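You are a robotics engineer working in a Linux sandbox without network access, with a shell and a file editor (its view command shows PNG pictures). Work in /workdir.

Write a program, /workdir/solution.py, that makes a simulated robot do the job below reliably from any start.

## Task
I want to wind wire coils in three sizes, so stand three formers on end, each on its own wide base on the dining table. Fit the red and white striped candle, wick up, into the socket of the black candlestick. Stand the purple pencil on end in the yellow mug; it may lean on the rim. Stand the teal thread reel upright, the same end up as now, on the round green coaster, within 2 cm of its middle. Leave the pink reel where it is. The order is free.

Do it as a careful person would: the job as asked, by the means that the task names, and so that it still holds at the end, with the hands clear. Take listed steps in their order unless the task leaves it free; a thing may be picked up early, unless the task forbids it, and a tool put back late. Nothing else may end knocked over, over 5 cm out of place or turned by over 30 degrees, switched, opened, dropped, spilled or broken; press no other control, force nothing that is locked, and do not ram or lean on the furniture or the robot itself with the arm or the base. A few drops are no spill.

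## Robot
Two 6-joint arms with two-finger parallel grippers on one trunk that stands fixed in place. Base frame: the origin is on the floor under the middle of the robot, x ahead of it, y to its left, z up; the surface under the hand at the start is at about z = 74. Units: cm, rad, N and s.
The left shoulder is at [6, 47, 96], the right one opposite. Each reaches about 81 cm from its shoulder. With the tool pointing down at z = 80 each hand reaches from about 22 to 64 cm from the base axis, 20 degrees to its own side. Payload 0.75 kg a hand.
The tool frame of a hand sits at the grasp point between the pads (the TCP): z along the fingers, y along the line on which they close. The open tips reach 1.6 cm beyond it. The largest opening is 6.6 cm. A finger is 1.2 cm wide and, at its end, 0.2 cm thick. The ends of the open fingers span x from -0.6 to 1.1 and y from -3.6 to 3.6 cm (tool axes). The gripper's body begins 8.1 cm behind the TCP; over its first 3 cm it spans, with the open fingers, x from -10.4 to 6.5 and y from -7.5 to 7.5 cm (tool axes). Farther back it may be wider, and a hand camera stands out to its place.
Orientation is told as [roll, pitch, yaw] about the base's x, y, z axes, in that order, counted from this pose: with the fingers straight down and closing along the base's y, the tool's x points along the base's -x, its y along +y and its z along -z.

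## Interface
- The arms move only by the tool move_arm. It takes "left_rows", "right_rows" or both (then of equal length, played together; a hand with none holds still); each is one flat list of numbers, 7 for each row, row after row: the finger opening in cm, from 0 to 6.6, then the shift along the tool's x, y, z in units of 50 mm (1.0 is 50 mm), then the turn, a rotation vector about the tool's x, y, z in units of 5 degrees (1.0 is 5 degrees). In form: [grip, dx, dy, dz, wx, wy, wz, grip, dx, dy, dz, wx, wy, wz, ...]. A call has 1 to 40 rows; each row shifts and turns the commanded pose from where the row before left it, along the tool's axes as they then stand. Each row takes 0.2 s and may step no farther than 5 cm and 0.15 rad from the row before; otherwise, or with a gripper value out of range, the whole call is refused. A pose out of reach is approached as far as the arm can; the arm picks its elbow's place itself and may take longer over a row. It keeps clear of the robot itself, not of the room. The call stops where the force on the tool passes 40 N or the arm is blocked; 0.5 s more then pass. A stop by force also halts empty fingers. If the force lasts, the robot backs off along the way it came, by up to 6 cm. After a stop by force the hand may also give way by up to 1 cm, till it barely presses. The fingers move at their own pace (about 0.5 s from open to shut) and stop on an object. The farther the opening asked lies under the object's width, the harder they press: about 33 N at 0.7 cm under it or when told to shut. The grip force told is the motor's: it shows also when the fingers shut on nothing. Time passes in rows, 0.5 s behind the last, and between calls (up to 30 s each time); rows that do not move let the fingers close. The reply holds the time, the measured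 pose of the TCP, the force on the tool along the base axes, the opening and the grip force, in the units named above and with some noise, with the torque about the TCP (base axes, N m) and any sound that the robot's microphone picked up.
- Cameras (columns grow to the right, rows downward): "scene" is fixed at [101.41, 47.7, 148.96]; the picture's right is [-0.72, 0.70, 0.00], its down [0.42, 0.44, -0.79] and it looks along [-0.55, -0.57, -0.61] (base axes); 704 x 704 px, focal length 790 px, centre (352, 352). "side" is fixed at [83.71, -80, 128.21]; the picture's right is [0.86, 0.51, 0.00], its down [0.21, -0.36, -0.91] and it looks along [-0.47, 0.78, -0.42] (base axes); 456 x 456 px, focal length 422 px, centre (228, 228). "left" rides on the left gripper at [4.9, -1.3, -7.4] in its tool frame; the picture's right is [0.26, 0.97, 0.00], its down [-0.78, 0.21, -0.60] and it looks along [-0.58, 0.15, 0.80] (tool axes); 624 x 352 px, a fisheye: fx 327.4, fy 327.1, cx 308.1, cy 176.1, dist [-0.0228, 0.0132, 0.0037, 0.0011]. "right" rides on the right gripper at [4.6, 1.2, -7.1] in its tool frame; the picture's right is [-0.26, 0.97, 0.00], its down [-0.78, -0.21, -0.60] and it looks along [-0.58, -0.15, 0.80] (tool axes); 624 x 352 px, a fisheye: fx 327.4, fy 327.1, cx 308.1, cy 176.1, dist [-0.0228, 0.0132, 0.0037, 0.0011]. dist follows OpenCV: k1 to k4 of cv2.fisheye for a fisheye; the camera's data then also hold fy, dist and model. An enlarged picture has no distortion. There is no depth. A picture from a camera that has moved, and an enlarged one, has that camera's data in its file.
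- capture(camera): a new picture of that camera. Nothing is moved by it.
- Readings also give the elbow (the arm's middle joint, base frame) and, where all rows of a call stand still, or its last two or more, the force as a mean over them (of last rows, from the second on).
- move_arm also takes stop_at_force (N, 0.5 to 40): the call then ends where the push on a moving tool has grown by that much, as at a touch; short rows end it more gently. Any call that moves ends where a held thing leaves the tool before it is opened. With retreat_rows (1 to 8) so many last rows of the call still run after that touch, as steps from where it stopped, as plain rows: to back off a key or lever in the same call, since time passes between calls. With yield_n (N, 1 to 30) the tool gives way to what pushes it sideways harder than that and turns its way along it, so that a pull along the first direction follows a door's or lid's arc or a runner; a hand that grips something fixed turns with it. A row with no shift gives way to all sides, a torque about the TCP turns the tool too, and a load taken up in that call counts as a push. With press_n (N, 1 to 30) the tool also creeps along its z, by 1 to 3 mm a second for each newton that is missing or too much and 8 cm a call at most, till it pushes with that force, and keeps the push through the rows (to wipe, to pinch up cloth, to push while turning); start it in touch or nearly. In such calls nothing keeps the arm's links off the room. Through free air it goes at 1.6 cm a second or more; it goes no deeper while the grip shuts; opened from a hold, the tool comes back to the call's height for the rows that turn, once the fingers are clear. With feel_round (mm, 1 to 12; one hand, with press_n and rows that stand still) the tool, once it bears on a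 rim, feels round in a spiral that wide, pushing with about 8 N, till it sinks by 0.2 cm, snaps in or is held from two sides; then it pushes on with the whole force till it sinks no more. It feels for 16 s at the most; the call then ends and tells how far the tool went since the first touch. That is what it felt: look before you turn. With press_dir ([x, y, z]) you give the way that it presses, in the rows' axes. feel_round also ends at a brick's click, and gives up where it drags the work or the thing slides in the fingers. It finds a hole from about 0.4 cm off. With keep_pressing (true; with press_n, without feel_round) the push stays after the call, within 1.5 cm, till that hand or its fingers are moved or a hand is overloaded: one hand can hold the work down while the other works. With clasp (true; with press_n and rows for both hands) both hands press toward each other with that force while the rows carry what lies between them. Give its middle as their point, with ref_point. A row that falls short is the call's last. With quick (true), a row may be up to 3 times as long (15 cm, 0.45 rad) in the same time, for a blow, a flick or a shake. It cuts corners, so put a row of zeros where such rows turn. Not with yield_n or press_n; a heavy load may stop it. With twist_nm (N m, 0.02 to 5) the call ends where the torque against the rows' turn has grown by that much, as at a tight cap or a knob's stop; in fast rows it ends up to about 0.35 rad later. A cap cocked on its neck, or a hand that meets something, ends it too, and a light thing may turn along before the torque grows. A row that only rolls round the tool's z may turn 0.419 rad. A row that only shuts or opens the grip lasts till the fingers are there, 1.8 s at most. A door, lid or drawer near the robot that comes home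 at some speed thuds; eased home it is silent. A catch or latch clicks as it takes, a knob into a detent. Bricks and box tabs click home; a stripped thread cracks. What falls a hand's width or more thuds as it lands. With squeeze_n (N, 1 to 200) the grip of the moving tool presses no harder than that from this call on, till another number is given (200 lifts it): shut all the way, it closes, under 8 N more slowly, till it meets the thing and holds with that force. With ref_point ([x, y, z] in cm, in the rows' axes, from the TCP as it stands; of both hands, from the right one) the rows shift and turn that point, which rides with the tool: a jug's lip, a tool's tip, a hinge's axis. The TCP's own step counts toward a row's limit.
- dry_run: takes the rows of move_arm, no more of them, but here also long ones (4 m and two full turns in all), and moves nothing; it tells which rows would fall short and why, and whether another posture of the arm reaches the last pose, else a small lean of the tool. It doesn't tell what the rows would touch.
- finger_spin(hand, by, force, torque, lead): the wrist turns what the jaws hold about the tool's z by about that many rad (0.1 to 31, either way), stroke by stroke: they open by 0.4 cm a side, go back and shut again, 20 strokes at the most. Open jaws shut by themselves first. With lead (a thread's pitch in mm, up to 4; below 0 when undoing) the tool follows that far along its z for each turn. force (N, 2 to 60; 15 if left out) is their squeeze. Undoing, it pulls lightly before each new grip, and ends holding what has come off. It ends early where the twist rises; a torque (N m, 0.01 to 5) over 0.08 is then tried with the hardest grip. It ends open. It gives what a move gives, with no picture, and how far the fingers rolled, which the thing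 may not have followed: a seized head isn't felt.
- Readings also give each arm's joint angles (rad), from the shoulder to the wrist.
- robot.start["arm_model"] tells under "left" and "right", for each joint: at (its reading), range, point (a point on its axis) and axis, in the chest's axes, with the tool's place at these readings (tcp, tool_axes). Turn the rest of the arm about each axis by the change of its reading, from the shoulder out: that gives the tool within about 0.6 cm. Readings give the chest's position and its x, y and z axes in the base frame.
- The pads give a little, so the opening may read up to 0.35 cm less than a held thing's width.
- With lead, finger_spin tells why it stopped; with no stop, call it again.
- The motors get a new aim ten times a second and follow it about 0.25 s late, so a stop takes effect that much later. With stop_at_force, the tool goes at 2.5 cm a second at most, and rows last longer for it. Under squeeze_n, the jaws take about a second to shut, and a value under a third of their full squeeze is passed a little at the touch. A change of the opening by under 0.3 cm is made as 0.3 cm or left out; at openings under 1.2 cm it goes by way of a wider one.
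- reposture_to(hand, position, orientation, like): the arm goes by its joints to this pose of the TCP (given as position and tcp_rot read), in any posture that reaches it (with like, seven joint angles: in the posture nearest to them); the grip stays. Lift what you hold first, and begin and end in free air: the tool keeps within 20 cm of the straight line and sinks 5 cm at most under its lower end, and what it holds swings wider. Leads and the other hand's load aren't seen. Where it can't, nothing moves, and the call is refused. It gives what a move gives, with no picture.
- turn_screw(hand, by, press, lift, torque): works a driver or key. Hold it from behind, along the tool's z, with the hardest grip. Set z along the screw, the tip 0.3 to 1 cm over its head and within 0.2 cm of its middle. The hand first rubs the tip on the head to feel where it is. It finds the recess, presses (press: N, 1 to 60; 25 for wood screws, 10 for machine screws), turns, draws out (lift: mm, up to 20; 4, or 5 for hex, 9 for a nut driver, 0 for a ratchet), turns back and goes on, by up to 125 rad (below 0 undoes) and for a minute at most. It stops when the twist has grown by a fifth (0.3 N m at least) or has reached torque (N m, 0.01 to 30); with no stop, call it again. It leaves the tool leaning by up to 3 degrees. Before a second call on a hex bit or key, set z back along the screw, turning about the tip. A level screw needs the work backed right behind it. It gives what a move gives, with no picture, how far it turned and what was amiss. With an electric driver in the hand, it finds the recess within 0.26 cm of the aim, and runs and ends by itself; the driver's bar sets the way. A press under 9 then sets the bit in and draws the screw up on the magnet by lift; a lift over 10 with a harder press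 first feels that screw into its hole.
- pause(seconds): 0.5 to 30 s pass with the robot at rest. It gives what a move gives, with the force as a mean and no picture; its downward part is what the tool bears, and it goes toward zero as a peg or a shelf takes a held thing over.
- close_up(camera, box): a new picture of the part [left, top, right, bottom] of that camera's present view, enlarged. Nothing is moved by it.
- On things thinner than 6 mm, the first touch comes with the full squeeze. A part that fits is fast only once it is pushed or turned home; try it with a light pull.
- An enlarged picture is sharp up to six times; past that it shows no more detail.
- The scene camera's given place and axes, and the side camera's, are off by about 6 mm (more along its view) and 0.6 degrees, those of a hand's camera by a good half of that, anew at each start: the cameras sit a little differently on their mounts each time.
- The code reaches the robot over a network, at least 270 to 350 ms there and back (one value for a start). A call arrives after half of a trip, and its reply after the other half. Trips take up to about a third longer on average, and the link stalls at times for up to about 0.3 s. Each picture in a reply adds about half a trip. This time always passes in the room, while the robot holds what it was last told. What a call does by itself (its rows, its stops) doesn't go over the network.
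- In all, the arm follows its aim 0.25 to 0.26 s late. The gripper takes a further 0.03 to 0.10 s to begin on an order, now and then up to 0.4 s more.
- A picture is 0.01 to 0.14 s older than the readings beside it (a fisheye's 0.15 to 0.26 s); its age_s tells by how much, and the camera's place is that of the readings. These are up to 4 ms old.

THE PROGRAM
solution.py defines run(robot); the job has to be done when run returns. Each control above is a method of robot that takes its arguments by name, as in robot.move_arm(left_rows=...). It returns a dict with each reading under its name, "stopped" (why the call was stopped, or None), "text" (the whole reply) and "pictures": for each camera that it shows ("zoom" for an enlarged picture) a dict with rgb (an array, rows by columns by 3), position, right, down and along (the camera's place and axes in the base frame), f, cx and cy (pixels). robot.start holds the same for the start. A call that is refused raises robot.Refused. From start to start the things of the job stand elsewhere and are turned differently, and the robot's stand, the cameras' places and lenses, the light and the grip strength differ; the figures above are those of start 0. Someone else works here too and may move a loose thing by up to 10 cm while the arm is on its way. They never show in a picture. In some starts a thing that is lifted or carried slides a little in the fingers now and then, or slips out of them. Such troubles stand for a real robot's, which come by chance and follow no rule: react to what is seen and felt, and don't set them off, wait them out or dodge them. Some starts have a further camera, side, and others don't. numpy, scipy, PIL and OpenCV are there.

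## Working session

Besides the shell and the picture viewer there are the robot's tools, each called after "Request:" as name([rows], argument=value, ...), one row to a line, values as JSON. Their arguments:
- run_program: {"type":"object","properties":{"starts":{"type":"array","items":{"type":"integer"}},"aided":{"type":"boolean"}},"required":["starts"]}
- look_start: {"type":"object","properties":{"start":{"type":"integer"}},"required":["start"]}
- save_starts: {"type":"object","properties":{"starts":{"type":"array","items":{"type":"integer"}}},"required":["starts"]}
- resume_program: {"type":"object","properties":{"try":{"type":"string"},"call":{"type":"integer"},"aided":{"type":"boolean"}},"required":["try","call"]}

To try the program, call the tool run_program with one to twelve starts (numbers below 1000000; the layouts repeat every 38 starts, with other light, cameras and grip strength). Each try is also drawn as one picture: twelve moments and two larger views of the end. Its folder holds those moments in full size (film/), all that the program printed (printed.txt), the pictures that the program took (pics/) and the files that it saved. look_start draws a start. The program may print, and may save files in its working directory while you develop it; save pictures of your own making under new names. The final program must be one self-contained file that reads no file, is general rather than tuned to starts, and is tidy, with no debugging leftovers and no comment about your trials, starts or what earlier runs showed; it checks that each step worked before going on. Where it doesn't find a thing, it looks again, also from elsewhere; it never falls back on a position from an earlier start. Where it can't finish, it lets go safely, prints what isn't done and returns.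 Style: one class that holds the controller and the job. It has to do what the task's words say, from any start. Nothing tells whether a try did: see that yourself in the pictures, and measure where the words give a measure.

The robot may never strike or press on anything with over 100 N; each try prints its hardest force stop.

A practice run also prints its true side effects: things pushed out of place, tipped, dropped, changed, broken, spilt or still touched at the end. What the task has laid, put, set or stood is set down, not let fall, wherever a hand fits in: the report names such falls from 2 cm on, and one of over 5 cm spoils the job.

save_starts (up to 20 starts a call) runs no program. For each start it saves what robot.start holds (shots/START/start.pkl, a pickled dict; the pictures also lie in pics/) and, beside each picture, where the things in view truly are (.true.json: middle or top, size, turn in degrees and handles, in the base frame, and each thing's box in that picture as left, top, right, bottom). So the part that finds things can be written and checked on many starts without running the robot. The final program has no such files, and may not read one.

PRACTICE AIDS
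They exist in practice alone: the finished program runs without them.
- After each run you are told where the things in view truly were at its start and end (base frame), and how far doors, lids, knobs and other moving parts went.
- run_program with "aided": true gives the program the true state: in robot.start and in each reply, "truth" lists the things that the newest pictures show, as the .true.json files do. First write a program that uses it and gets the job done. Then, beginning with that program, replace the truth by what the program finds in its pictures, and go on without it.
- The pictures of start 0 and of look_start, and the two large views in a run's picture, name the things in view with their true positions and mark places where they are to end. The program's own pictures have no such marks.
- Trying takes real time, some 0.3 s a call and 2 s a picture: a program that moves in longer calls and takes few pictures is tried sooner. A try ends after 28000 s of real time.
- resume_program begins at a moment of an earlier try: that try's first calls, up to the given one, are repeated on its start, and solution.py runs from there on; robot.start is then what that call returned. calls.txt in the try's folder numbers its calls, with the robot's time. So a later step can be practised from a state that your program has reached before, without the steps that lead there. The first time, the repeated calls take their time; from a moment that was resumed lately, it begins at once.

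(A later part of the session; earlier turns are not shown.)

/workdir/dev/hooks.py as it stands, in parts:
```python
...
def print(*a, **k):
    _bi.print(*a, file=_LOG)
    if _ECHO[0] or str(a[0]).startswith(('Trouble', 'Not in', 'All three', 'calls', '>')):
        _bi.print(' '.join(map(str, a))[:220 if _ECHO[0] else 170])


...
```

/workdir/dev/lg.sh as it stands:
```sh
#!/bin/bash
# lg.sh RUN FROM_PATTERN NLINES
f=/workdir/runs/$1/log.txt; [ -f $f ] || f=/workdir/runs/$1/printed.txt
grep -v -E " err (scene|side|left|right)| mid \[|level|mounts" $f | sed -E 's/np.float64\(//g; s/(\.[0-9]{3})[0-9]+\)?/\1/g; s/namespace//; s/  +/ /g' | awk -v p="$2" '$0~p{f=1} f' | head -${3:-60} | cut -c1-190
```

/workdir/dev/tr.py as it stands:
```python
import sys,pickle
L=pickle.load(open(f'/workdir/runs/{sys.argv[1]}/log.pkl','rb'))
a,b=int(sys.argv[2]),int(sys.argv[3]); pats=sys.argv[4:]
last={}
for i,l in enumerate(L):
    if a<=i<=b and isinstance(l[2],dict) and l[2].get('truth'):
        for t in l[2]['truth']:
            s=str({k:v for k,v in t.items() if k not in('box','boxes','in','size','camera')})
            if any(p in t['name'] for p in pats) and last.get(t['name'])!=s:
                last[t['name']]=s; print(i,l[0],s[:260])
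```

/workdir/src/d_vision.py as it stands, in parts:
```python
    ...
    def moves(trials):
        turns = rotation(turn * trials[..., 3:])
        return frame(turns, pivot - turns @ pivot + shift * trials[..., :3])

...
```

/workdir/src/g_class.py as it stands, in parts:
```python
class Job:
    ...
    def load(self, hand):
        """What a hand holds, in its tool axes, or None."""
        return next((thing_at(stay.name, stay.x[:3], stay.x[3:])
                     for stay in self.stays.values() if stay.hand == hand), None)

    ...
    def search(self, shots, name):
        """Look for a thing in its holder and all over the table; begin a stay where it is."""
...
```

Request:
run_program(starts=[20,22,24,25,26,27,28,29,30,31,32,51], aided=true)

```text
start 20: the program ran to its end; ended at 326 s after 137 calls; force stops 0; side effects: none; picture: runs/012_start20/film.png
truly, at the start (base frame, cm): striped candle middle [40.2, 14.1, 75.3], turned 0.0 degrees; left candlestick socket top [51.3, 11.7, 93.5], turned 0.0 degrees; coloured pencil middle [31.5, -16.0, 74.6], turned -83.0 degrees; thread reel middle [21.3, -13.2, 76.5], turned 118.0 degrees; coaster middle [55.3, -2.6, 74.6], turned 115.0 degrees; thread reel middle [28.3, 11.6, 76.5], turned 0.0 degrees; candlestick middle [51.3, 11.7, 85.4], turned 0.0 degrees; mug middle [53.3, -21.1, 78.9], turned -102.0 degrees
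truly, at the end (base frame, cm): striped candle middle [51.4, 11.7, 111.5], turned -19.0 degrees; left candlestick socket top [51.3, 11.7, 93.5], turned 0.0 degrees; coloured pencil middle [55.4, -19.7, 81.4], turned -18.0 degrees; thread reel middle [55.4, -2.4, 77.1], turned -52.0 degrees; coaster middle [55.3, -2.6, 74.6], turned 115.0 degrees; thread reel middle [28.3, 11.6, 76.5], turned 0.0 degrees
Trouble: the pencil is not as it was.
All three stand in place.
calls 137 robot time 325.4 real 595 cpu 43 MB 189

start 22: the program ran to its end; ended at 330 s after 132 calls; force stops 0; side effects: none; picture: runs/012_start22/film.png
truly, at the start (base frame, cm): striped candle middle [51.3, 2.9, 75.0], turned -5.0 degrees; left candlestick socket top [62.1, -0.6, 93.1], turned -5.0 degrees; coloured pencil middle [34.5, -29.3, 74.3], turned 92.0 degrees; mug top [62.3, -29.7, 74.3], turned -94.0 degrees; thread reel middle [29.7, -18.1, 76.2], turned -48.0 degrees; coaster middle [57.8, -14.9, 74.2], turned 89.0 degrees; thread reel middle [39.2, 1.5, 76.2], turned -5.0 degrees
truly, at the end (base frame, cm): striped candle middle [62.2, -0.6, 111.2], turned 30.0 degrees; left candlestick socket top [62.2, -0.6, 93.2], turned -5.0 degrees; coloured pencil middle [63.3, -31.1, 81.1], turned 149.0 degrees; mug top [62.3, -29.7, 74.3], turned -94.0 degrees; thread reel middle [58.1, -14.7, 76.8], turned -143.0 degrees; coaster middle [57.8, -14.9, 74.3], turned 89.0 degrees
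All three stand in place.
calls 132 robot time 330.2 real 596 cpu 32 MB 181

start 24: the program ran to its end; ended at 335 s after 134 calls; force stops 0; side effects: none; picture: runs/012_start24/film.png
truly, at the start (base frame, cm): striped candle middle [37.2, 22.9, 74.7], turned 4.0 degrees; left candlestick socket top [48.4, 21.2, 92.8], turned 4.0 degrees; coloured pencil middle [40.0, -9.1, 74.0], turned -65.0 degrees; mug top [53.3, -18.3, 74.0], turned 94.0 degrees; thread reel middle [29.4, 2.4, 75.9], turned -91.0 degrees; coaster middle [56.5, 3.7, 73.9], turned -132.0 degrees; thread reel middle [25.5, 19.5, 75.9], turned 4.0 degrees; candlestick middle [48.4, 21.2, 84.7], turned 4.0 degrees; mug middle [53.1, -16.7, 78.3], turned 94.0 degrees
truly, at the end (base frame, cm): striped candle middle [48.4, 21.1, 110.9], turned 0.0 degrees; left candlestick socket top [48.4, 21.2, 92.9], turned 4.0 degrees; coloured pencil middle [54.5, -19.5, 80.7], turned -35.0 degrees; mug top [53.3, -18.3, 74.0], turned 94.0 degrees; thread reel middle [56.6, 3.5, 76.5], turned -16.0 degrees; coaster middle [56.5, 3.7, 74.0], turned -132.0 degrees; thread reel middle [25.5, 19.5, 75.9], turned 4.0 degrees; candlestick middle [48.4, 21.2, 84.7], turned 4.0 degrees
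All three stand in place.
calls 134 robot time 335.1 real 607 cpu 32 MB 182

start 25: the program ran to its end; ended at 312 s after 128 calls; force stops 0; side effects: none; picture: runs/012_start25/film.png
truly, at the start (base frame, cm): striped candle middle [41.2, -3.1, 75.4], turned 2.0 degrees; left candlestick socket top [52.5, -5.1, 93.6], turned 2.0 degrees; coloured pencil middle [40.6, -32.3, 74.7], turned 80.0 degrees; mug top [59.3, -51.0, 74.8], turned -108.0 degrees; thread reel middle [30.2, -19.6, 76.6], turned 166.0 degrees; coaster middle [65.9, -22.1, 74.7], turned -10.0 degrees; thread reel middle [29.5, -6.1, 76.6], turned 2.0 degrees
truly, at the end (base frame, cm): striped candle middle [52.4, -5.1, 111.6], turned 9.0 degrees; left candlestick socket top [52.5, -5.1, 93.6], turned 2.0 degrees; coloured pencil middle [59.8, -52.6, 81.6], turned 117.0 degrees; mug top [59.3, -51.0, 74.8], turned -108.0 degrees; thread reel middle [66.1, -22.0, 77.2], turned 86.0 degrees; coaster middle [65.9, -22.1, 74.7], turned -10.0 degrees; thread reel middle [29.5, -6.1, 76.6], turned 2.0 degrees
All three stand in place.
calls 128 robot time 312.2 real 580 cpu 31 MB 182

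start 26: the program ran to its end; ended at 330 s after 143 calls; force stops 0; side effects: none; picture: runs/012_start26/film.png
truly, at the start (base frame, cm): striped candle middle [40.3, 18.0, 74.6], turned -1.0 degrees; left candlestick socket top [51.4, 15.3, 92.8], turned -1.0 degrees; coloured pencil middle [25.9, -24.2, 73.9], turned -171.0 degrees; mug top [56.7, -27.2, 74.0], turned -90.0 degrees; thread reel middle [33.0, 5.2, 75.8], turned -107.0 degrees; coaster middle [56.5, -7.2, 73.9], turned -88.0 degrees; thread reel middle [28.4, 15.7, 75.8], turned -1.0 degrees; mug middle [56.7, -28.8, 78.2], turned -90.0 degrees; candlestick middle [51.4, 15.3, 84.7], turned -1.0 degrees
truly, at the end (base frame, cm): striped candle middle [51.4, 15.3, 110.8], turned -28.0 degrees; left candlestick socket top [51.4, 15.3, 92.8], turned -1.0 degrees; coloured pencil middle [57.9, -28.2, 80.6], turned 138.0 degrees; mug top [56.7, -27.2, 74.0], turned -90.0 degrees; thread reel middle [56.7, -6.8, 76.4], turned -131.0 degrees; coaster middle [56.5, -7.2, 73.9], turned -88.0 degrees; thread reel middle [28.4, 15.7, 75.8], turned -1.0 degrees
All three stand in place.
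calls 143 robot time 329.4 real 638 cpu 35 MB 181

start 27: the program ran to its end; ended at 375 s after 155 calls; force stops 0; side effects: none; picture: runs/012_start27/film.png
truly, at the start (base frame, cm): striped candle middle [44.0, 10.4, 74.9], turned -5.0 degrees; left candlestick socket top [54.9, 6.9, 93.0], turned -5.0 degrees; coloured pencil middle [43.6, -32.2, 74.2], turned 0.0 degrees; mug top [62.9, -25.7, 74.2], turned 42.0 degrees; thread reel middle [27.3, 3.2, 76.1], turned -25.0 degrees; coaster middle [49.5, -20.0, 74.1], turned 138.0 degrees; thread reel middle [32.0, 9.0, 76.1], turned -5.0 degrees; candlestick middle [54.9, 6.9, 84.9], turned -5.0 degrees
truly, at the end (base frame, cm): striped candle middle [54.9, 6.9, 111.0], turned 1.0 degrees; left candlestick socket top [54.9, 6.9, 93.0], turned -5.0 degrees; coloured pencil middle [62.8, -23.9, 80.9], turned -111.0 degrees; mug top [62.9, -25.7, 74.2], turned 42.0 degrees; thread reel middle [49.3, -20.1, 76.7], turned -60.0 degrees; coaster middle [49.6, -20.0, 74.1], turned 138.0 degrees; thread reel middle [32.0, 9.0, 76.1], turned -5.0 degrees
All three stand in place.
calls 155 robot time 375.1 real 710 cpu 45 MB 196

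start 28: the program ran to its end; ended at 325 s after 130 calls; force stops 0; side effects: none; picture: runs/012_start28/film.png
truly, at the start (base frame, cm): striped candle middle [41.6, 21.5, 74.7], turned -1.0 degrees; left candlestick socket top [52.7, 18.7, 92.9], turned -1.0 degrees; coloured pencil middle [47.9, -10.5, 74.0], turned 131.0 degrees; mug top [42.8, -22.5, 74.1], turned -174.0 degrees; thread reel middle [32.8, 0.4, 75.9], turned 108.0 degrees; coaster middle [56.3, 2.8, 74.0], turned 12.0 degrees; thread reel middle [29.7, 19.3, 75.9], turned -1.0 degrees; mug middle [41.2, -22.6, 78.3], turned -174.0 degrees; candlestick middle [52.7, 18.7, 84.8], turned -1.0 degrees
truly, at the end (base frame, cm): striped candle middle [52.6, 18.7, 110.9], turned -13.0 degrees; left candlestick socket top [52.7, 18.7, 92.9], turned -1.0 degrees; coloured pencil middle [41.3, -21.5, 80.8], turned 127.0 degrees; mug top [42.8, -22.5, 74.1], turned -174.0 degrees; thread reel middle [56.6, 2.8, 76.5], turned 167.0 degrees; coaster middle [56.3, 2.8, 74.0], turned 12.0 degrees; thread reel middle [29.7, 19.3, 75.9], turned -1.0 degrees; mug middle [41.2, -22.6, 78.3], turned -174.0 degrees
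All three stand in place.
calls 130 robot time 324.4 real 598 cpu 32 MB 182

start 29: the program ran to its end; ended at 308 s after 128 calls; force stops 0; side effects: none; picture: runs/012_start29/film.png
truly, at the start (base frame, cm): striped candle middle [42.1, 26.4, 75.4], turned -3.0 degrees; left candlestick socket top [53.1, 23.4, 93.5], turned -3.0 degrees; coloured pencil middle [42.8, -6.7, 74.7], turned 111.0 degrees; mug top [59.1, -20.1, 74.7], turned -26.0 degrees; thread reel middle [24.1, -2.1, 76.6], turned 29.0 degrees; coaster middle [61.0, 4.3, 74.6], turned -61.0 degrees; thread reel middle [30.2, 24.5, 76.6], turned -3.0 degrees; candlestick middle [53.1, 23.4, 85.4], turned -3.0 degrees
truly, at the end (base frame, cm): striped candle middle [53.1, 23.3, 111.5], turned 11.0 degrees; left candlestick socket top [53.1, 23.4, 93.5], turned -3.0 degrees; coloured pencil middle [60.9, -20.6, 81.5], turned 145.0 degrees; mug top [59.1, -20.1, 74.7], turned -26.0 degrees; thread reel middle [61.0, 4.0, 77.2], turned 129.0 degrees; coaster middle [61.0, 4.3, 74.6], turned -61.0 degrees; thread reel middle [30.2, 24.5, 76.6], turned -3.0 degrees
All three stand in place.
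calls 128 robot time 307.6 real 566 cpu 29 MB 181

start 30: the program ran to its end; ended at 335 s after 131 calls; force stops 0; side effects: none; picture: runs/012_start30/film.png
truly, at the start (base frame, cm): striped candle middle [43.0, 35.0, 75.2], turned 5.0 degrees; left candlestick socket top [54.4, 33.5, 93.3], turned 5.0 degrees; coloured pencil middle [35.7, 8.4, 74.5], turned 0.0 degrees; mug top [64.1, -9.2, 74.5], turned 168.0 degrees; thread reel middle [29.1, 19.5, 76.4], turned -9.0 degrees; coaster middle [69.4, 21.6, 74.4], turned 86.0 degrees; thread reel middle [31.5, 31.4, 76.4], turned 5.0 degrees; candlestick middle [54.4, 33.5, 85.2], turned 5.0 degrees
truly, at the end (base frame, cm): striped candle middle [54.5, 33.4, 111.4], turned 16.0 degrees; left candlestick socket top [54.4, 33.5, 93.3], turned 5.0 degrees; coloured pencil middle [64.8, -7.8, 81.2], turned -116.0 degrees; mug top [64.1, -9.2, 74.5], turned 168.0 degrees; thread reel middle [69.5, 21.5, 77.0], turned 126.0 degrees; coaster middle [69.4, 21.6, 74.4], turned 86.0 degrees; thread reel middle [31.5, 31.4, 76.4], turned 5.0 degrees
All three stand in place.
calls 131 robot time 334.4 real 595 cpu 32 MB 182

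start 31: the program ran to its end; ended at 338 s after 136 calls; force stops 0; side effects: none; picture: runs/012_start31/film.png
truly, at the start (base frame, cm): striped candle middle [47.5, -0.3, 75.1], turned 2.0 degrees; left candlestick socket top [58.7, -2.4, 93.2], turned 2.0 degrees; coloured pencil middle [36.3, -43.3, 74.4], turned -35.0 degrees; mug top [73.9, -32.1, 74.4], turned 17.0 degrees; thread reel middle [35.4, -25.0, 76.3], turned 28.0 degrees; coaster middle [63.6, -18.2, 74.3], turned -144.0 degrees
truly, at the end (base frame, cm): striped candle middle [58.6, -2.4, 111.2], turned 20.0 degrees; left candlestick socket top [58.7, -2.4, 93.2], turned 2.0 degrees; coloured pencil middle [74.8, -30.8, 81.1], turned -139.0 degrees; mug top [73.9, -32.1, 74.4], turned 17.0 degrees; thread reel middle [63.6, -18.1, 76.9], turned -38.0 degrees; coaster middle [63.6, -18.2, 74.3], turned -144.0 degrees
All three stand in place.
calls 136 robot time 338.3 real 622 cpu 32 MB 181

start 32: the program ran to its end; ended at 362 s after 146 calls; force stops 0; side effects: none; picture: runs/012_start32/film.png
truly, at the start (base frame, cm): striped candle middle [42.4, 6.5, 76.0], turned -6.0 degrees; left candlestick socket top [53.2, 2.8, 94.1], turned -6.0 degrees; coloured pencil middle [31.5, -29.0, 75.3], turned -160.0 degrees; mug top [54.6, -32.0, 75.3], turned -60.0 degrees; thread reel middle [29.6, -18.8, 77.2], turned 72.0 degrees; coaster middle [63.6, -15.4, 75.2], turned 118.0 degrees; mug middle [55.4, -33.4, 79.5], turned -60.0 degrees
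truly, at the end (base frame, cm): striped candle middle [53.3, 2.8, 112.1], turned 0.0 degrees; left candlestick socket top [53.2, 2.8, 94.1], turned -6.0 degrees; coloured pencil middle [55.4, -33.5, 82.0], turned 130.0 degrees; mug top [54.6, -32.0, 75.3], turned -60.0 degrees; thread reel middle [63.7, -15.3, 77.8], turned 0.0 degrees; coaster middle [63.6, -15.4, 75.2], turned 118.0 degrees; thread reel middle [30.4, 5.3, 77.2], turned -6.0 degrees
Trouble: the pencil is not as it was.
All three stand in place.
calls 146 robot time 361.7 real 659 cpu 40 MB 190

start 51: the program ran to its end; ended at 357 s after 146 calls; force stops 0; side effects: none; picture: runs/012_start51/film.png
truly, at the start (base frame, cm): striped candle middle [41.1, 18.2, 75.5], turned -6.0 degrees; left candlestick socket top [51.9, 14.5, 93.7], turned -6.0 degrees; coloured pencil middle [22.6, -21.7, 74.8], turned -153.0 degrees; mug top [62.0, -10.7, 74.9], turned -82.0 degrees; thread reel middle [31.1, -1.2, 76.7], turned -19.0 degrees; coaster middle [55.4, 2.4, 74.8], turned 177.0 degrees; thread reel middle [29.0, 16.9, 76.7], turned -6.0 degrees; candlestick middle [51.9, 14.5, 85.6], turned -6.0 degrees
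truly, at the end (base frame, cm): striped candle middle [51.9, 14.5, 111.7], turned -4.0 degrees; left candlestick socket top [51.9, 14.5, 93.7], turned -6.0 degrees; coloured pencil middle [63.8, -10.3, 81.6], turned 173.0 degrees; mug top [62.0, -10.7, 74.9], turned -82.0 degrees; thread reel middle [55.4, 2.6, 77.3], turned -133.0 degrees; coaster middle [55.4, 2.4, 74.8], turned 177.0 degrees; thread reel middle [29.0, 16.9, 76.7], turned -6.0 degrees
Trouble: the teal reel could not be seen.
All three stand in place.
calls 146 robot time 356.7 real 647 cpu 38 MB 189
```

```bash
cd /workdir/dev; cat > sm.py <<'E'
import sys,glob,pickle,re,numpy as np
for d in sorted(sum((glob.glob(f'/workdir/runs/{a}*') for a in sys.argv[1:]),[]),key=lambda d:(d.split('/')[-1][:3],int(d.split('start')[-1]))):
    try: T=open(d+'/log.txt').read(); L=pickle.load(open(d+'/log.pkl','rb')); M=pickle.load(open(d+'/moves.pkl','rb'))
    except Exception: continue
    weaves=sum(1 for m in M if m['a'] and m['a'][0]==0.03)
    w={}; cur=None
    for l in T.splitlines():
        m=re.search(r'LOWER (\w+)',l)
        if m: cur=m[1]
        if 'watched' in l: w[cur]=w.get(cur,0)+1
    # true in-hand slides / holder moves
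    first={}; move={}; tilt={}
    for l in L:
        if isinstance(l[2],dict):
            for t in l[2].get('truth') or []:
                if t['name'] in('coaster','left candlestick socket','mug'):
                    k=t['name']+('c' if 'centre' in t else 't'); p=np.array(t.get('centre',t.get('top'))); first.setdefault(k,p); move[t['name'][:4]]=max(move.get(t['name'][:4],0),round(float(np.linalg.norm(p-first[k])),1))
    print(d.split('/')[-1],'weaves',weaves,'watches',list(w.values()),'searches',len(re.findall(r'search (?!pink)',T))-6,'looks',sum(l[0] in('capture','close_up') for l in L),'moved',move,'sounds',re.findall('SOUND.*',T)[:3])
E
python3 sm.py 011 012; for r in 20 32 51; do echo == $r; grep -B7 "Trouble" ../runs/012_start$r/log.txt | cut -c1-170 | sed -E 's/(cak|cor|cae|pil|mug):[^ ]+ ?//g'; done
```

```text
011_start3 weaves 1 watches [3, 3, 3] searches 0 looks 78 moved {'left': 0, 'mug': 0, 'coas': 0} sounds []
011_start5 weaves 1 watches [3, 3, 3] searches 1 looks 87 moved {'left': 0, 'mug': 0, 'coas': 0} sounds []
011_start11 weaves 1 watches [3, 3, 3] searches 2 looks 80 moved {'left': 0, 'mug': 0, 'coas': 0} sounds []
011_start13 weaves 1 watches [3, 15, 3] searches 0 looks 150 moved {'left': 0, 'mug': 0.1, 'coas': 0} sounds []
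011_start14 weaves 1 watches [3, 3, 3] searches 0 looks 90 moved {'left': 0, 'mug': 0, 'coas': 0} sounds []
011_start15 weaves 1 watches [3, 3, 3] searches 0 looks 78 moved {'left': 0, 'mug': 0, 'coas': 0} sounds []
011_start16 weaves 1 watches [3, 3, 3] searches 0 looks 78 moved {'left': 0, 'mug': 0, 'coas': 0} sounds []
011_start17 weaves 1 watches [3, 3, 3] searches 0 looks 78 moved {'left': 0, 'mug': 0, 'coas': 0} sounds []
011_start18 weaves 1 watches [3, 3, 3] searches 0 looks 78 moved {'left': 0, 'mug': 0, 'coas': 0} sounds []
011_start19 weaves 1 watches [3, 3, 3] searches 0 looks 78 moved {'left': 0, 'mug': 0, 'coas': 0} sounds []
011_start20 weaves 1 watches [3, 3, 3] searches 0 looks 78 moved {'left': 0, 'coas': 0, 'mug': 0.1} sounds []
011_start21 weaves 1 watches [3, 3, 3] searches 0 looks 78 moved {'left': 0, 'mug': 0, 'coas': 0} sounds []
012_start20 weaves 1 watches [3, 3, 3] searches 2 looks 61 moved {'left': 0, 'coas': 0, 'mug': 0} sounds []
012_start22 weaves 1 watches [3, 3, 3] searches 0 looks 55 moved {'left': 0.1, 'mug': 0, 'coas': 0.1} sounds []
012_start24 weaves 1 watches [3, 3, 3] searches 0 looks 55 moved {'left': 0.1, 'mug': 0, 'coas': 0.1} sounds []
012_start25 weaves 1 watches [3, 3, 3] searches 0 looks 55 moved {'left': 0.1, 'mug': 0, 'coas': 0} sounds []
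012_start26 weaves 1 watches [3, 6, 3] searches 3 looks 62 moved {'left': 0, 'mug': 0, 'coas': 0} sounds []
012_start27 weaves 1 watches [3, 3, 3] searches 3 looks 73 moved {'left': 0, 'mug': 0, 'coas': 0.1} sounds []
012_start28 weaves 1 watches [3, 3, 3] searches 0 looks 55 moved {'left': 0, 'mug': 0, 'coas': 0} sounds []
012_start29 weaves 1 watches [3, 3, 3] searches 0 looks 55 moved {'left': 0, 'mug': 0, 'coas': 0} sounds []
012_start30 weaves 1 watches [3, 3, 3] searches 1 looks 55 moved {'left': 0, 'mug': 0, 'coas': 0} sounds []
012_start31 weaves 1 watches [3, 3, 3] searches 2 looks 56 moved {'left': 0, 'mug': 0, 'coas': 0} sounds []
012_start32 weaves 1 watches [3, 3, 3] searches 3 looks 63 moved {'left': 0, 'mug': 0, 'coas': 0} sounds []
012_start51 weaves 1 watches [3, 3, 3] searches 5 looks 63 moved {'left': 0.1, 'mug': 0, 'coas': 0} sounds []
== 20
[ 62   175s]   reach right [ 31.55 -20.48  79.32] err [0.21 0.14 0.25] deg [ 0.11 -0.36  0.08] F [0.8, 1.3, 6.2] w 2.26
[ 64   175s]   saw scene tel:0.87/1.0/m0.3 
[ 64   175s]   saw right 
[ 64   175s]   search pencil
[ 64   175s]    stay pencil [ 24.98 -15.29  74.43] [-0.22  0.98 -0.01] 1.5 None
[ 64   175s]    saw scene pel:0.40/1.0/m1.0
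[ 64   175s]    saw right pel:0.91/0.3/m0.6
Trouble: the pencil is not as it was.
== 32
[ 70   207s]   reach right [ 27.09 -30.61  80.04] err [ 0.04 -0.11 -0.04] deg [-0.04 -0.37 -0.29] F [-5.4, -5.7, 5.6] w 2.23
[ 72   207s]   saw scene pel:0.49/1.0/m54.6 tel:0.76/1.0/m0.6 
[ 72   207s]   saw right 
[ 72   207s]   search pencil
[ 72   207s]    stay pencil [ 23.96 -34.63  75.15] [ 0.93  0.38 -0.01] 1.5 None
[ 72   207s]    saw scene pel:0.49/1.0/m0.0 pel:0.53/1.0/m1.7
[ 72   207s]    saw right pel:0.88/0.4/m0.5
Trouble: the pencil is not as it was.
== 51
[ 27   101s]  saw right pel:1.00/0.4/m0.6 tel:0.74/1.0/m1.3 
[ 27   101s]  PICK teal reel
[ 28   110s]   travel right [ 0.8  -0.25  1.6   0.    1.6   0.  ] err mrad [-9. -2. -0.  6. -1. -5.] tcp [ 22.9  -28.55 113.09]
[ 29   115s]   travel left [-0.84  0.74  1.53 -1.13  0.72  1.94] err mrad [ 1.  1.  2. -1. -1.  1.] tcp [32.01  1.47 85.08]
[ 31   115s]   saw scene pel:1.00/1.0/m0.7 
[ 31   115s]   saw left pel:0.99/1.0/m0.7
[ 31   115s]   search teal reel
Trouble: the teal reel could not be seen.
```

```bash
cd /workdir/dev; ./lg.sh 012_start26 "LOWER pencil" 70 | sed -E 's/(cak|cor|cae|tel|pil):[^ ]+ ?//g' | grep -v -E "offset" | cut -c1-135 | awk '/RELEASE/{exit} 1'; n=$(grep "LOWER pencil" ../runs/012_start26/log.txt | head -1 | tr -d '[' | awk '{print $1}'); python3 tr.py 012_start26 $((n-4)) $((n+30)) pencil | cut -c1-140; grep -E "search|STEP|SURVEY|RELEASE" ../runs/012_start27/log.txt | cut -c1-50 | tr '\n' ';'
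```

```text
[ 74 198s] LOWER pencil
[ 76 198s] saw scene mug:0.97/1.0/m2.0
[ 76 198s] saw right pel:0.69/0.3/m2.0
[ 76 198s] watched: end-floor [ 1.16 0.39 12.43] axis [-0.003, 0.125, -0.992] load [4.818, 0.391, 3.242, 0.931, 0.076, 0.32]
[ 77 202s] reach right [ 57.51 -27.83 99.83] err [-0.12 0.09 -0.37] deg [0.08 0.48 0.14] F [-14.7, -12.3, -2.0] w 0.59
[ 78 204s] reach right [ 57.51 -27.83 98.53] err [ 0.09 -0.04 0.13] deg [ 0.44 0.18 -0.17] F [2.7, 2.8, 5.7] w 0.59
[ 80 204s] saw scene mug:0.97/1.0/m1.7
[ 80 204s] saw right pel:0.80/0.4/m1.8
[ 80 204s] watched: end-floor [ 0.42 -0.77 10.92] axis [-0.077, 0.061, -0.995] load [4.079, 0.274, 3.657, 0.886, 0.053, 0.442]
[ 81 208s] reach right [ 57.47 -27.82 99.5 ] err [-0.06 0.11 -0.17] deg [ 0.04 -0.1 -0.08] F [8.4, 6.8, -4.3] w 0.59
[ 82 210s] reach right [ 57.47 -27.82 98.2 ] err [-0.02 -0. -0.29] deg [ 0.06 0.3 -0.3 ] F [-4.2, -2.4, 2.9] w 0.59
[ 84 210s] saw scene mug:0.98/1.0/m1.5
[ 84 210s] saw right pel:0.95/0.4/m2.2
[ 84 210s] watched: end-floor [ 0.3 -0.94 9.99] axis [-0.067, 0.045, -0.997] load [3.7, 0.127, 4.268, 0.811, 0.031, 0.567]
[ 85 214s] reach right [ 57.57 -27.87 99.68] err [0.06 0.03 0.02] deg [-0.06 0.07 0.06] F [-1.6, -1.2, -6.5] w 0.59
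[ 86 216s] reach right [ 57.57 -27.87 98.38] err [-0.1 -0.13 -0.12] deg [-0.3 -0.07 -0.35] F [5.4, 3.1, 5.5] w 0.59
[ 88 216s] saw scene pel:0.91/1.0/m1.6 mug:0.91/1.0/m1.2
[ 88 216s] saw right pel:0.93/0.4/m1.2
[ 88 216s] watched: end-floor [ 1.27 -2.61 10.07] axis [-0.011, -0.044, -0.999] load [2.621, -0.069, 5.501, 0.64, -0.003, 0.73]
[ 89 221s] reach right [ 57.46 -27.73 100.12] err [0.03 0.1 0.04] deg [-0.16 0.22 0.09] F [-12.8, -6.3, -2.8] w 0.59
[ 90 223s] reach right [ 57.46 -27.73 98.82] err [ 0. -0.01 0.1 ] deg [ 0.14 -0.22 -0.26] F [24.1, 14.4, 4.2] w 0.59
[ 92 223s] saw scene pel:0.84/1.0/m0.4 mug:0.97/1.0/m1.2
[ 92 223s] saw right pel:0.93/0.5/m1.3
[ 92 223s] watched: end-floor [-0.57 0.78 10.72] axis [-0.136, 0.169, -0.976] load [2.596, -0.057, 5.418, 0.658, -0.004, 0.753]
[ 93 226s] reach right [ 57.46 -27.75 97.84] err [ 0.07 -0.1 0.06] deg [0.1 0.01 0.02] F [4.8, 3.7, 6.6] w 0.59
[ 94 228s] reach right [ 57.46 -27.75 95.32] err [-0.03 0.1 0.19] deg [ 0.14 0.08 -0.12] F [2.3, 2.8, 6.4] w 0.59
[ 95 231s] reach right [ 57.46 -27.75 88.04] err [ 0.03 -0.07 0.22] deg [-0.11 -0.51 0.01] F [4.9, 3.7, 7.2] w 0.59
[ 97 231s] saw scene pel:0.73/1.0/m12.3 mug:0.55/1.0/m0.6
[ 97 231s] saw right pel:0.93/0.5/m1.5 mug:0.99/0.5/m2.8
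[ 97 231s] watched: end-floor [-0.37 0.36 -0.08] axis [-0.128, 0.148, -0.981] load [2.568, -0.107, 5.614, 0.646, -0.013, 0.763]
70 move_arm {'name': 'coloured pencil', 'centre': [25.9, -24.1, 73.9], 'yaw': -171.0, 'tilt': 0, 'foot_top_z': [73.6, 74.3]}
71 move_arm {'name': 'coloured pencil', 'centre': [26.2, -24.2, 75.3], 'yaw': -171.0, 'tilt': 1, 'foot_top_z': [74.9, 75.8]}
72 move_arm {'name': 'coloured pencil', 'centre': [27.3, -24.4, 75.0], 'yaw': -171.0, 'tilt': 1, 'foot_top_z': [74.6, 75.3]}
73 move_arm {'name': 'coloured pencil', 'centre': [28.0, -24.1, 81.9], 'yaw': -171.0, 'tilt': 1, 'foot_top_z': [81.4, 82.3]}
74 move_arm {'name': 'coloured pencil', 'centre': [59.6, -30.6, 95.6], 'yaw': -50.0, 'tilt': 114, 'foot_top_z': [88.3, 102.9]}
77 move_arm {'name': 'coloured pencil', 'centre': [59.0, -30.5, 94.1], 'yaw': -63.0, 'tilt': 107, 'foot_top_z': [86.4, 101.7]}
78 move_arm {'name': 'coloured pencil', 'centre': [59.2, -30.6, 93.3], 'yaw': -62.0, 'tilt': 107, 'foot_top_z': [85.7, 100.9]}
81 move_arm {'name': 'coloured pencil', 'centre': [58.6, -29.8, 93.5], 'yaw': -65.0, 'tilt': 100, 'foot_top_z': [85.7, 101.3]}
82 move_arm {'name': 'coloured pencil', 'centre': [58.5, -30.0, 92.1], 'yaw': -68.0, 'tilt': 99, 'foot_top_z': [84.3, 99.9]}
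85 move_arm {'name': 'coloured pencil', 'centre': [58.2, -29.2, 93.5], 'yaw': -104.0, 'tilt': 91, 'foot_top_z': [85.7, 101.4]}
86 move_arm {'name': 'coloured pencil', 'centre': [58.1, -29.4, 92.1], 'yaw': -99.0, 'tilt': 92, 'foot_top_z': [84.3, 100.0]}
89 move_arm {'name': 'coloured pencil', 'centre': [57.2, -27.6, 93.7], 'yaw': 131.0, 'tilt': 78, 'foot_top_z': [86.0, 101.5]}
90 move_arm {'name': 'coloured pencil', 'centre': [57.3, -27.7, 92.5], 'yaw': 128.0, 'tilt': 78, 'foot_top_z': [84.7, 100.2]}
91 close_up {'name': 'coloured pencil', 'centre': [57.2, -27.7, 92.5], 'yaw': 128.0, 'tilt': 78, 'foot_top_z': [84.7, 100.2]}
93 move_arm {'name': 'coloured pencil', 'centre': [57.3, -27.8, 91.5], 'yaw': 128.0, 'tilt': 78, 'foot_top_z': [83.7, 99.2]}
94 move_arm {'name': 'coloured pencil', 'centre': [57.3, -27.7, 89.0], 'yaw': 129.0, 'tilt': 79, 'foot_top_z': [81.2, 96.7]}
95 move_arm {'name': 'coloured pencil', 'centre': [57.4, -27.9, 81.7], 'yaw': 129.0, 'tilt': 78, 'foot_top_z': [74.0, 89.5]}
99 move_arm {'name': 'coloured pencil', 'centre': [57.9, -28.2, 80.6], 'yaw': 138.0, 'tilt': 89, 'foot_top_z': [74.0, 87.3]}
[  0     0s]  SURVEY;[  1     0s]   search candlestick;[  1     0s]   search mug;[  1     0s]   search coaster;[  1     0s]   search candle;[  1     0s]   search pencil;[  1     0s]   search teal reel;[  1     0s]   search pink reel;[  1     0s] STEP teal reel;[ 71   202s]   RELEASE;[ 74   210s]  SURVEY;[ 77   210s]   search candle;[ 77   210s] STEP pencil;[107   264s]     search mug;[108   264s]     search mug;[110   278s]   RELEASE;[113   285s]  SURVEY;[116   285s] STEP candle;[147   356s]   RELEASE;[150   365s]  SURVEY;[152   365s]  SURVEY;
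```

```bash
cd /workdir; wc -l src/*; cat src/a_head* src/b_consts* src/c_geometry*
```

```text
   17 src/a_head.py
   95 src/b_consts.py
  107 src/c_geometry.py
  298 src/d_vision.py
   68 src/e_arm.py
   74 src/f_grasp.py
  526 src/g_class.py
  223 src/h_job.py
    2 src/x_run.py
 1410 total
"""Stand a candle in its candlestick, a pencil in a mug and a thread reel on a coaster.

Every thing of the job is a solid of revolution, found by fitting its outline to the edges
in a picture. One adjustment over all such sightings gives the things' poses together with
the errors of the cameras and of the arms' joints. Lengths are in cm, angles in rad.
"""
from functools import cache
from itertools import product
from types import SimpleNamespace as Record

import cv2
import numpy as np
from scipy.ndimage import maximum_filter1d, uniform_filter1d
from scipy.spatial.transform import Rotation

AHEAD, LEFT, UP = np.eye(3)

# ---------------------------------------------------------------------------- the things

# What goes where, in the order of the work: the holder, the heights of its floor and its rim,
# how far the thing is leant as it is set down, how far aside, askew and short of the floor it may
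# then seem, how wide it is weaved to find its way in, and how many ever harder pushes it gets.
JOBS = {
    'teal reel': Record(holder='coaster', floor=0.6, rim=0.6,
                        lean=0, aside=0.6, askew=0.06, short=0.5, weave=0, pushes=1),
    'pencil': Record(holder='mug', floor=0.4, rim=9.25,
                     lean=0.22, aside=0.8, askew=0.1, short=1.8, weave=0, pushes=1),
    'candle': Record(holder='candlestick', floor=19.2, rim=21.7,
                     lean=0, aside=0.15, askew=0.02, short=0.3, weave=0.25, pushes=3),
}

# Profiles, from the foot on: height along the axis, radius, colour up to the next entry.
STRIPE = 3.89
PROFILES = {
    'candlestick': [(h, r, 'black') for h, r in (
        (0, 0), (0.01, 4.45), (0.5, 4.46), (1.84, 1.99), (3.52, 0.78), (5.0, 1.18), (6.5, 0.485),
        (11.0, 0.485), (11.7, 0.885), (12.52, 0.485), (17.0, 0.485), (17.8, 1.055), (18.86, 1.4),
        (18.87, 1.48), (21.64, 1.48), (22.1, 1.78), (22.11, 0))],
    'mug': [(0, 0, ''), (0.01, 3.7, ''), (9.19, 4.06, 'yellow'), (9.2, 3.69, ''),
            (0.41, 3.3, ''), (0.4, 0, '')],
    'coaster': [(0, 0, ''), (0.01, 4.74, 'green'), (0.59, 4.76, 'green'), (0.6, 0, '')],
    'candle': [(0, 0, ''), (0.01, 1.0, ''),
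               *((h + STRIPE * i, 1.077, colour) for i in range(7)
                 for h, colour in ((5.915, 'red'), (8.065, ''))),
               (33.9, 1.05, ''), (36, 0.4, ''), (36.01, 0, '')],
    'pencil': [(0, 0, 'purple'), (0.01, 0.375, 'purple'), (14.39, 0.375, ''), (15.7, 0.1, ''),
               (15.71, 0, '')],
    **{f'{colour} reel': [(0, 0, ''), (0.01, 1.5, ''), (0.45, 1.5, ''), (0.46, 1.4, colour),
                          (4.04, 1.4, ''), (4.05, 1.5, ''), (4.49, 1.5, ''), (4.5, 0, '')]
       for colour in ('teal', 'pink')},
}
RODS = ('candle', 'pencil')
# The table's rough height, and the step in which it is searched.
TABLE, CELL = 74.0, 1 / 3

# Hue (degrees), saturation and value ranges, after balancing the table to white.
COLOURS = {
    'red': ((-22, 27), (0.55, 1), (0.3, 9)),
    'pink': ((-35, 14), (0.25, 0.66), (0.3, 0.9)),
    'purple': ((250, 345), (0.11, 1), (0.1, 0.75)),
    'teal': ((135, 215), (0.11, 1), (0.07, 0.58)),
    'green': ((60, 178), (0.07, 0.6), (0.08, 0.64)),
    'yellow': ((24, 62), (0.15, 1), (0.45, 9)),
    'black': ((-15, 70), (0.16, 1), (0, 0.36)),
    'cream': ((20, 80), (0.09, 0.62), (0.45, 9)),
    'pale': ((0, 360), (0, 0.45), (0.62, 9)),
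}

# ---------------------------------------------------------------------------- the robot

SHOULDERS = {'left': np.array([6.0, 47, 96]), 'right': np.array([6.0, -47, 96])}
UPPER_ARM, FOREARM, HAND = 30.594, 30.0, 19.97
JOINT_AXES = np.array([UP, LEFT, LEFT, UP, LEFT, UP])
# The joints' ranges in use; they keep the elbow and the wrist bent.
LOWEST = np.array([-2.2, -0.7, 0.25, -2.92, 0.22, -2.92])
HIGHEST = np.array([2.2, 1.39, 2.6, 2.92, 2.15, 2.92])
# By about how much a joint's aim has to lead it: against its weight, and against its friction.
SAG = np.array([0, -0.014, -0.003, 0, 0, 0])
SLACK = np.array([0.0026, 0.02, 0.007, 0.004, 0.004, 0.004])
PARKED = {hand: np.array([inward, -0.25, 1.6, 0, 1.6, 0])
          for hand, inward in (('left', -0.8), ('right', 0.8))}
FINGERS_DOWN = np.diag([-1.0, 1, -1])
SHELF = np.array([[-25, -60, 77.8], [18, 60, 83.3]])
OPEN, TIP = 6.6, 1.6
HAND_EYE = np.array([4.8, 0, -7.3])
# Outline of an open finger as its hand's camera sees it, in tool axes.
FINGER = np.array([[-1.0, 3.3, -1.3], [-0.49, 3.3, TIP], [0.5, 3.3, TIP], [0.5, 3.4, TIP],
                   [1.29, 3.98, -1.3]])
# Cross sections of a finger: z, the range of x, and the range of y counted from its pad.
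FINGER_SECTIONS = np.array([[-7, -2.4, 1.9, 0.7, 2.4], [-5.2, -2.4, 2.7, 0.6, 2.45],
                            [-4.4, -2.1, 2.45, 0.45, 2.5], [-4, -1.9, 2, 0.35, 2.4],
                            [-1.3, -1.05, 1.3, 0.05, 1.6], [TIP, -0.5, 0.5, 0.05, 0.25]])
# Balls (x, y, z, radius) that cover a finger, with y counted from its pad, and the gripper's body.
FINGER_BALLS = np.array([[x * side, y, z, r] for side in (-1, 1) for x, y, z, r in (
    (0.3, 0.1, 1.3, 0.4), (0.3, 0.3, 0, 0.8), (0.5, 0.5, -1.6, 1.2), (0.9, 0.9, -3.8, 1.8),
    (1.2, 1.2, -6.5, 2.5))])
BODY_BALLS = np.array([*([0, y, -9.5, 2.9] for y in (-6, -3, 0, 3, 6)), [4.9, 0, -8.5, 2.8],
                       [-5, 0, -12, 3.3], [-8.6, 0, -12, 4.4], [0, 0, -13, 3.9], [0, 0, -17, 4]])
# Expected errors of a fixed camera (shift, turn) and of an arm (joints, shoulder, tool, camera).
CAMERA_ERRORS = np.repeat([0.45, 0.007], 3)
ARM_ERRORS = np.array([0.02, 0.006, 0.01, 0.06, 0.05, 0.06, 1, 0.3, 0.3, 0.6, 0.6, 0.6,
                       0.004, 0.004, 0.004])
# The misfit, in standard deviations, beyond which a sighting does not agree with the others.
MISFIT = 8.0
# The cost of a move that cannot be made.
BARRED = 1000.0
# Speeds, as shares of what the tool may do in one row.
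BRISK, SLOW, GROPING = 0.6, 0.2, 0.03
# From how far a grasp is approached, and how high over a rim a thing is looked at.
APPROACH, HOVER = 8.0, 5.5


# ---------------------------------------------------------------------------- geometry

def shape_of(profile):
    """A profile as arrays; its centre is the middle of its coloured part."""
    heights, radii, colours = (np.array(column) for column in zip(*profile))
    coloured = colours[:-1] != ''
    return Record(h=heights, r=radii, colour=max(colours), coloured=coloured,
                  length=heights.max(), radius=radii.max(),
                  centre=(heights[:-1][coloured].min() + heights[1:][coloured].max()) / 2)


SHAPES = {name: shape_of(profile) for name, profile in PROFILES.items()}


def length(v):
    return np.sqrt((v * v).sum(-1))


def unit(v):
    return v / np.maximum(length(v), 1e-12)[..., None]


def heading(angle):
    return np.stack([np.cos(angle), np.sin(angle), np.zeros_like(angle)], -1)


def circle(count):
    return np.linspace(0, 2 * np.pi, count, endpoint=False)


def plane(x_range, y_range, step, z):
    x, y = np.meshgrid(np.arange(*x_range, step), np.arange(*y_range, step))
    return np.dstack([x, y, np.full(x.shape, z)])


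def rotation(vector):
    angle = length(vector)[..., None, None]
    cross = np.cross(np.eye(3), unit(vector)[..., None, :])
    return np.eye(3) + np.sin(angle) * cross + (1 - np.cos(angle)) * cross @ cross


def frame(turn, origin):
    """Rotations and origins as homogeneous matrices."""
    frames = np.zeros((*np.broadcast_shapes(turn.shape[:-2], origin.shape[:-1]), 4, 4))
    frames[..., :3, :3], frames[..., :3, 3], frames[..., 3, 3] = turn, origin, 1
    return frames


def turned(frames, vectors):
    return (frames[..., :3, :3] @ vectors[..., None])[..., 0]


def placed(frames, points):
    return turned(frames, points) + frames[..., :3, 3]


def shifted(frames, shifts):
    return frame(frames[..., :3, :3], frames[..., :3, 3] + shifts)


def thing_at(name, centre, axis):
    return Record(name=name, shape=SHAPES[name], centre=centre, axis=unit(axis))


def thing_on(name, foot, axis):
    return thing_at(name, foot + SHAPES[name].centre * unit(axis), axis)


def carried(frames, thing):
    return thing_at(thing.name, placed(frames, thing.centre), turned(frames, thing.axis))


def along(thing, h):
    """The points at heights h on a thing's axis."""
    return thing.centre + np.multiply.outer(np.subtract(h, thing.shape.centre), thing.axis)


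def rest_height(shape, upright):
    """How high a thing's centre is when it stands or lies."""
    return shape.centre if upright else 0.97 * shape.radius


def fallen(thing, level):
    """A thing as it comes to rest on the table under it."""
    upright = thing.name not in RODS and thing.axis[2] > 0.7
    return thing_at(thing.name, np.r_[thing.centre[:2], level + rest_height(thing.shape, upright)],
                    UP if upright else heading(np.arctan2(thing.axis[1], thing.axis[0])))


def cylinder_gap(points, a, b, radius):
    """Distance of points from the cylinder between a and b; negative inside."""
    offset = points - (a + b) / 2
    h = np.abs((offset * unit(b - a)).sum(-1))
    side, end = np.sqrt(np.abs(length(offset) ** 2 - h * h)) - radius, h - length(b - a) / 2
    return np.where((side > 0) & (end > 0), np.hypot(side, end), np.maximum(side, end))


def climb(score, dimensions, stages, rng):
    """Search at random, from zero on and in ever smaller steps, for the highest score."""
    best = np.zeros((1, dimensions))
    for size, count in stages:
        steps = size * rng.normal(size=(count, dimensions))
        trials = np.vstack([best, best[rng.integers(len(best), size=count)] + steps])
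        best = trials[np.argsort(-score(trials))[:1 + count // 40]]
    return best[0]
```

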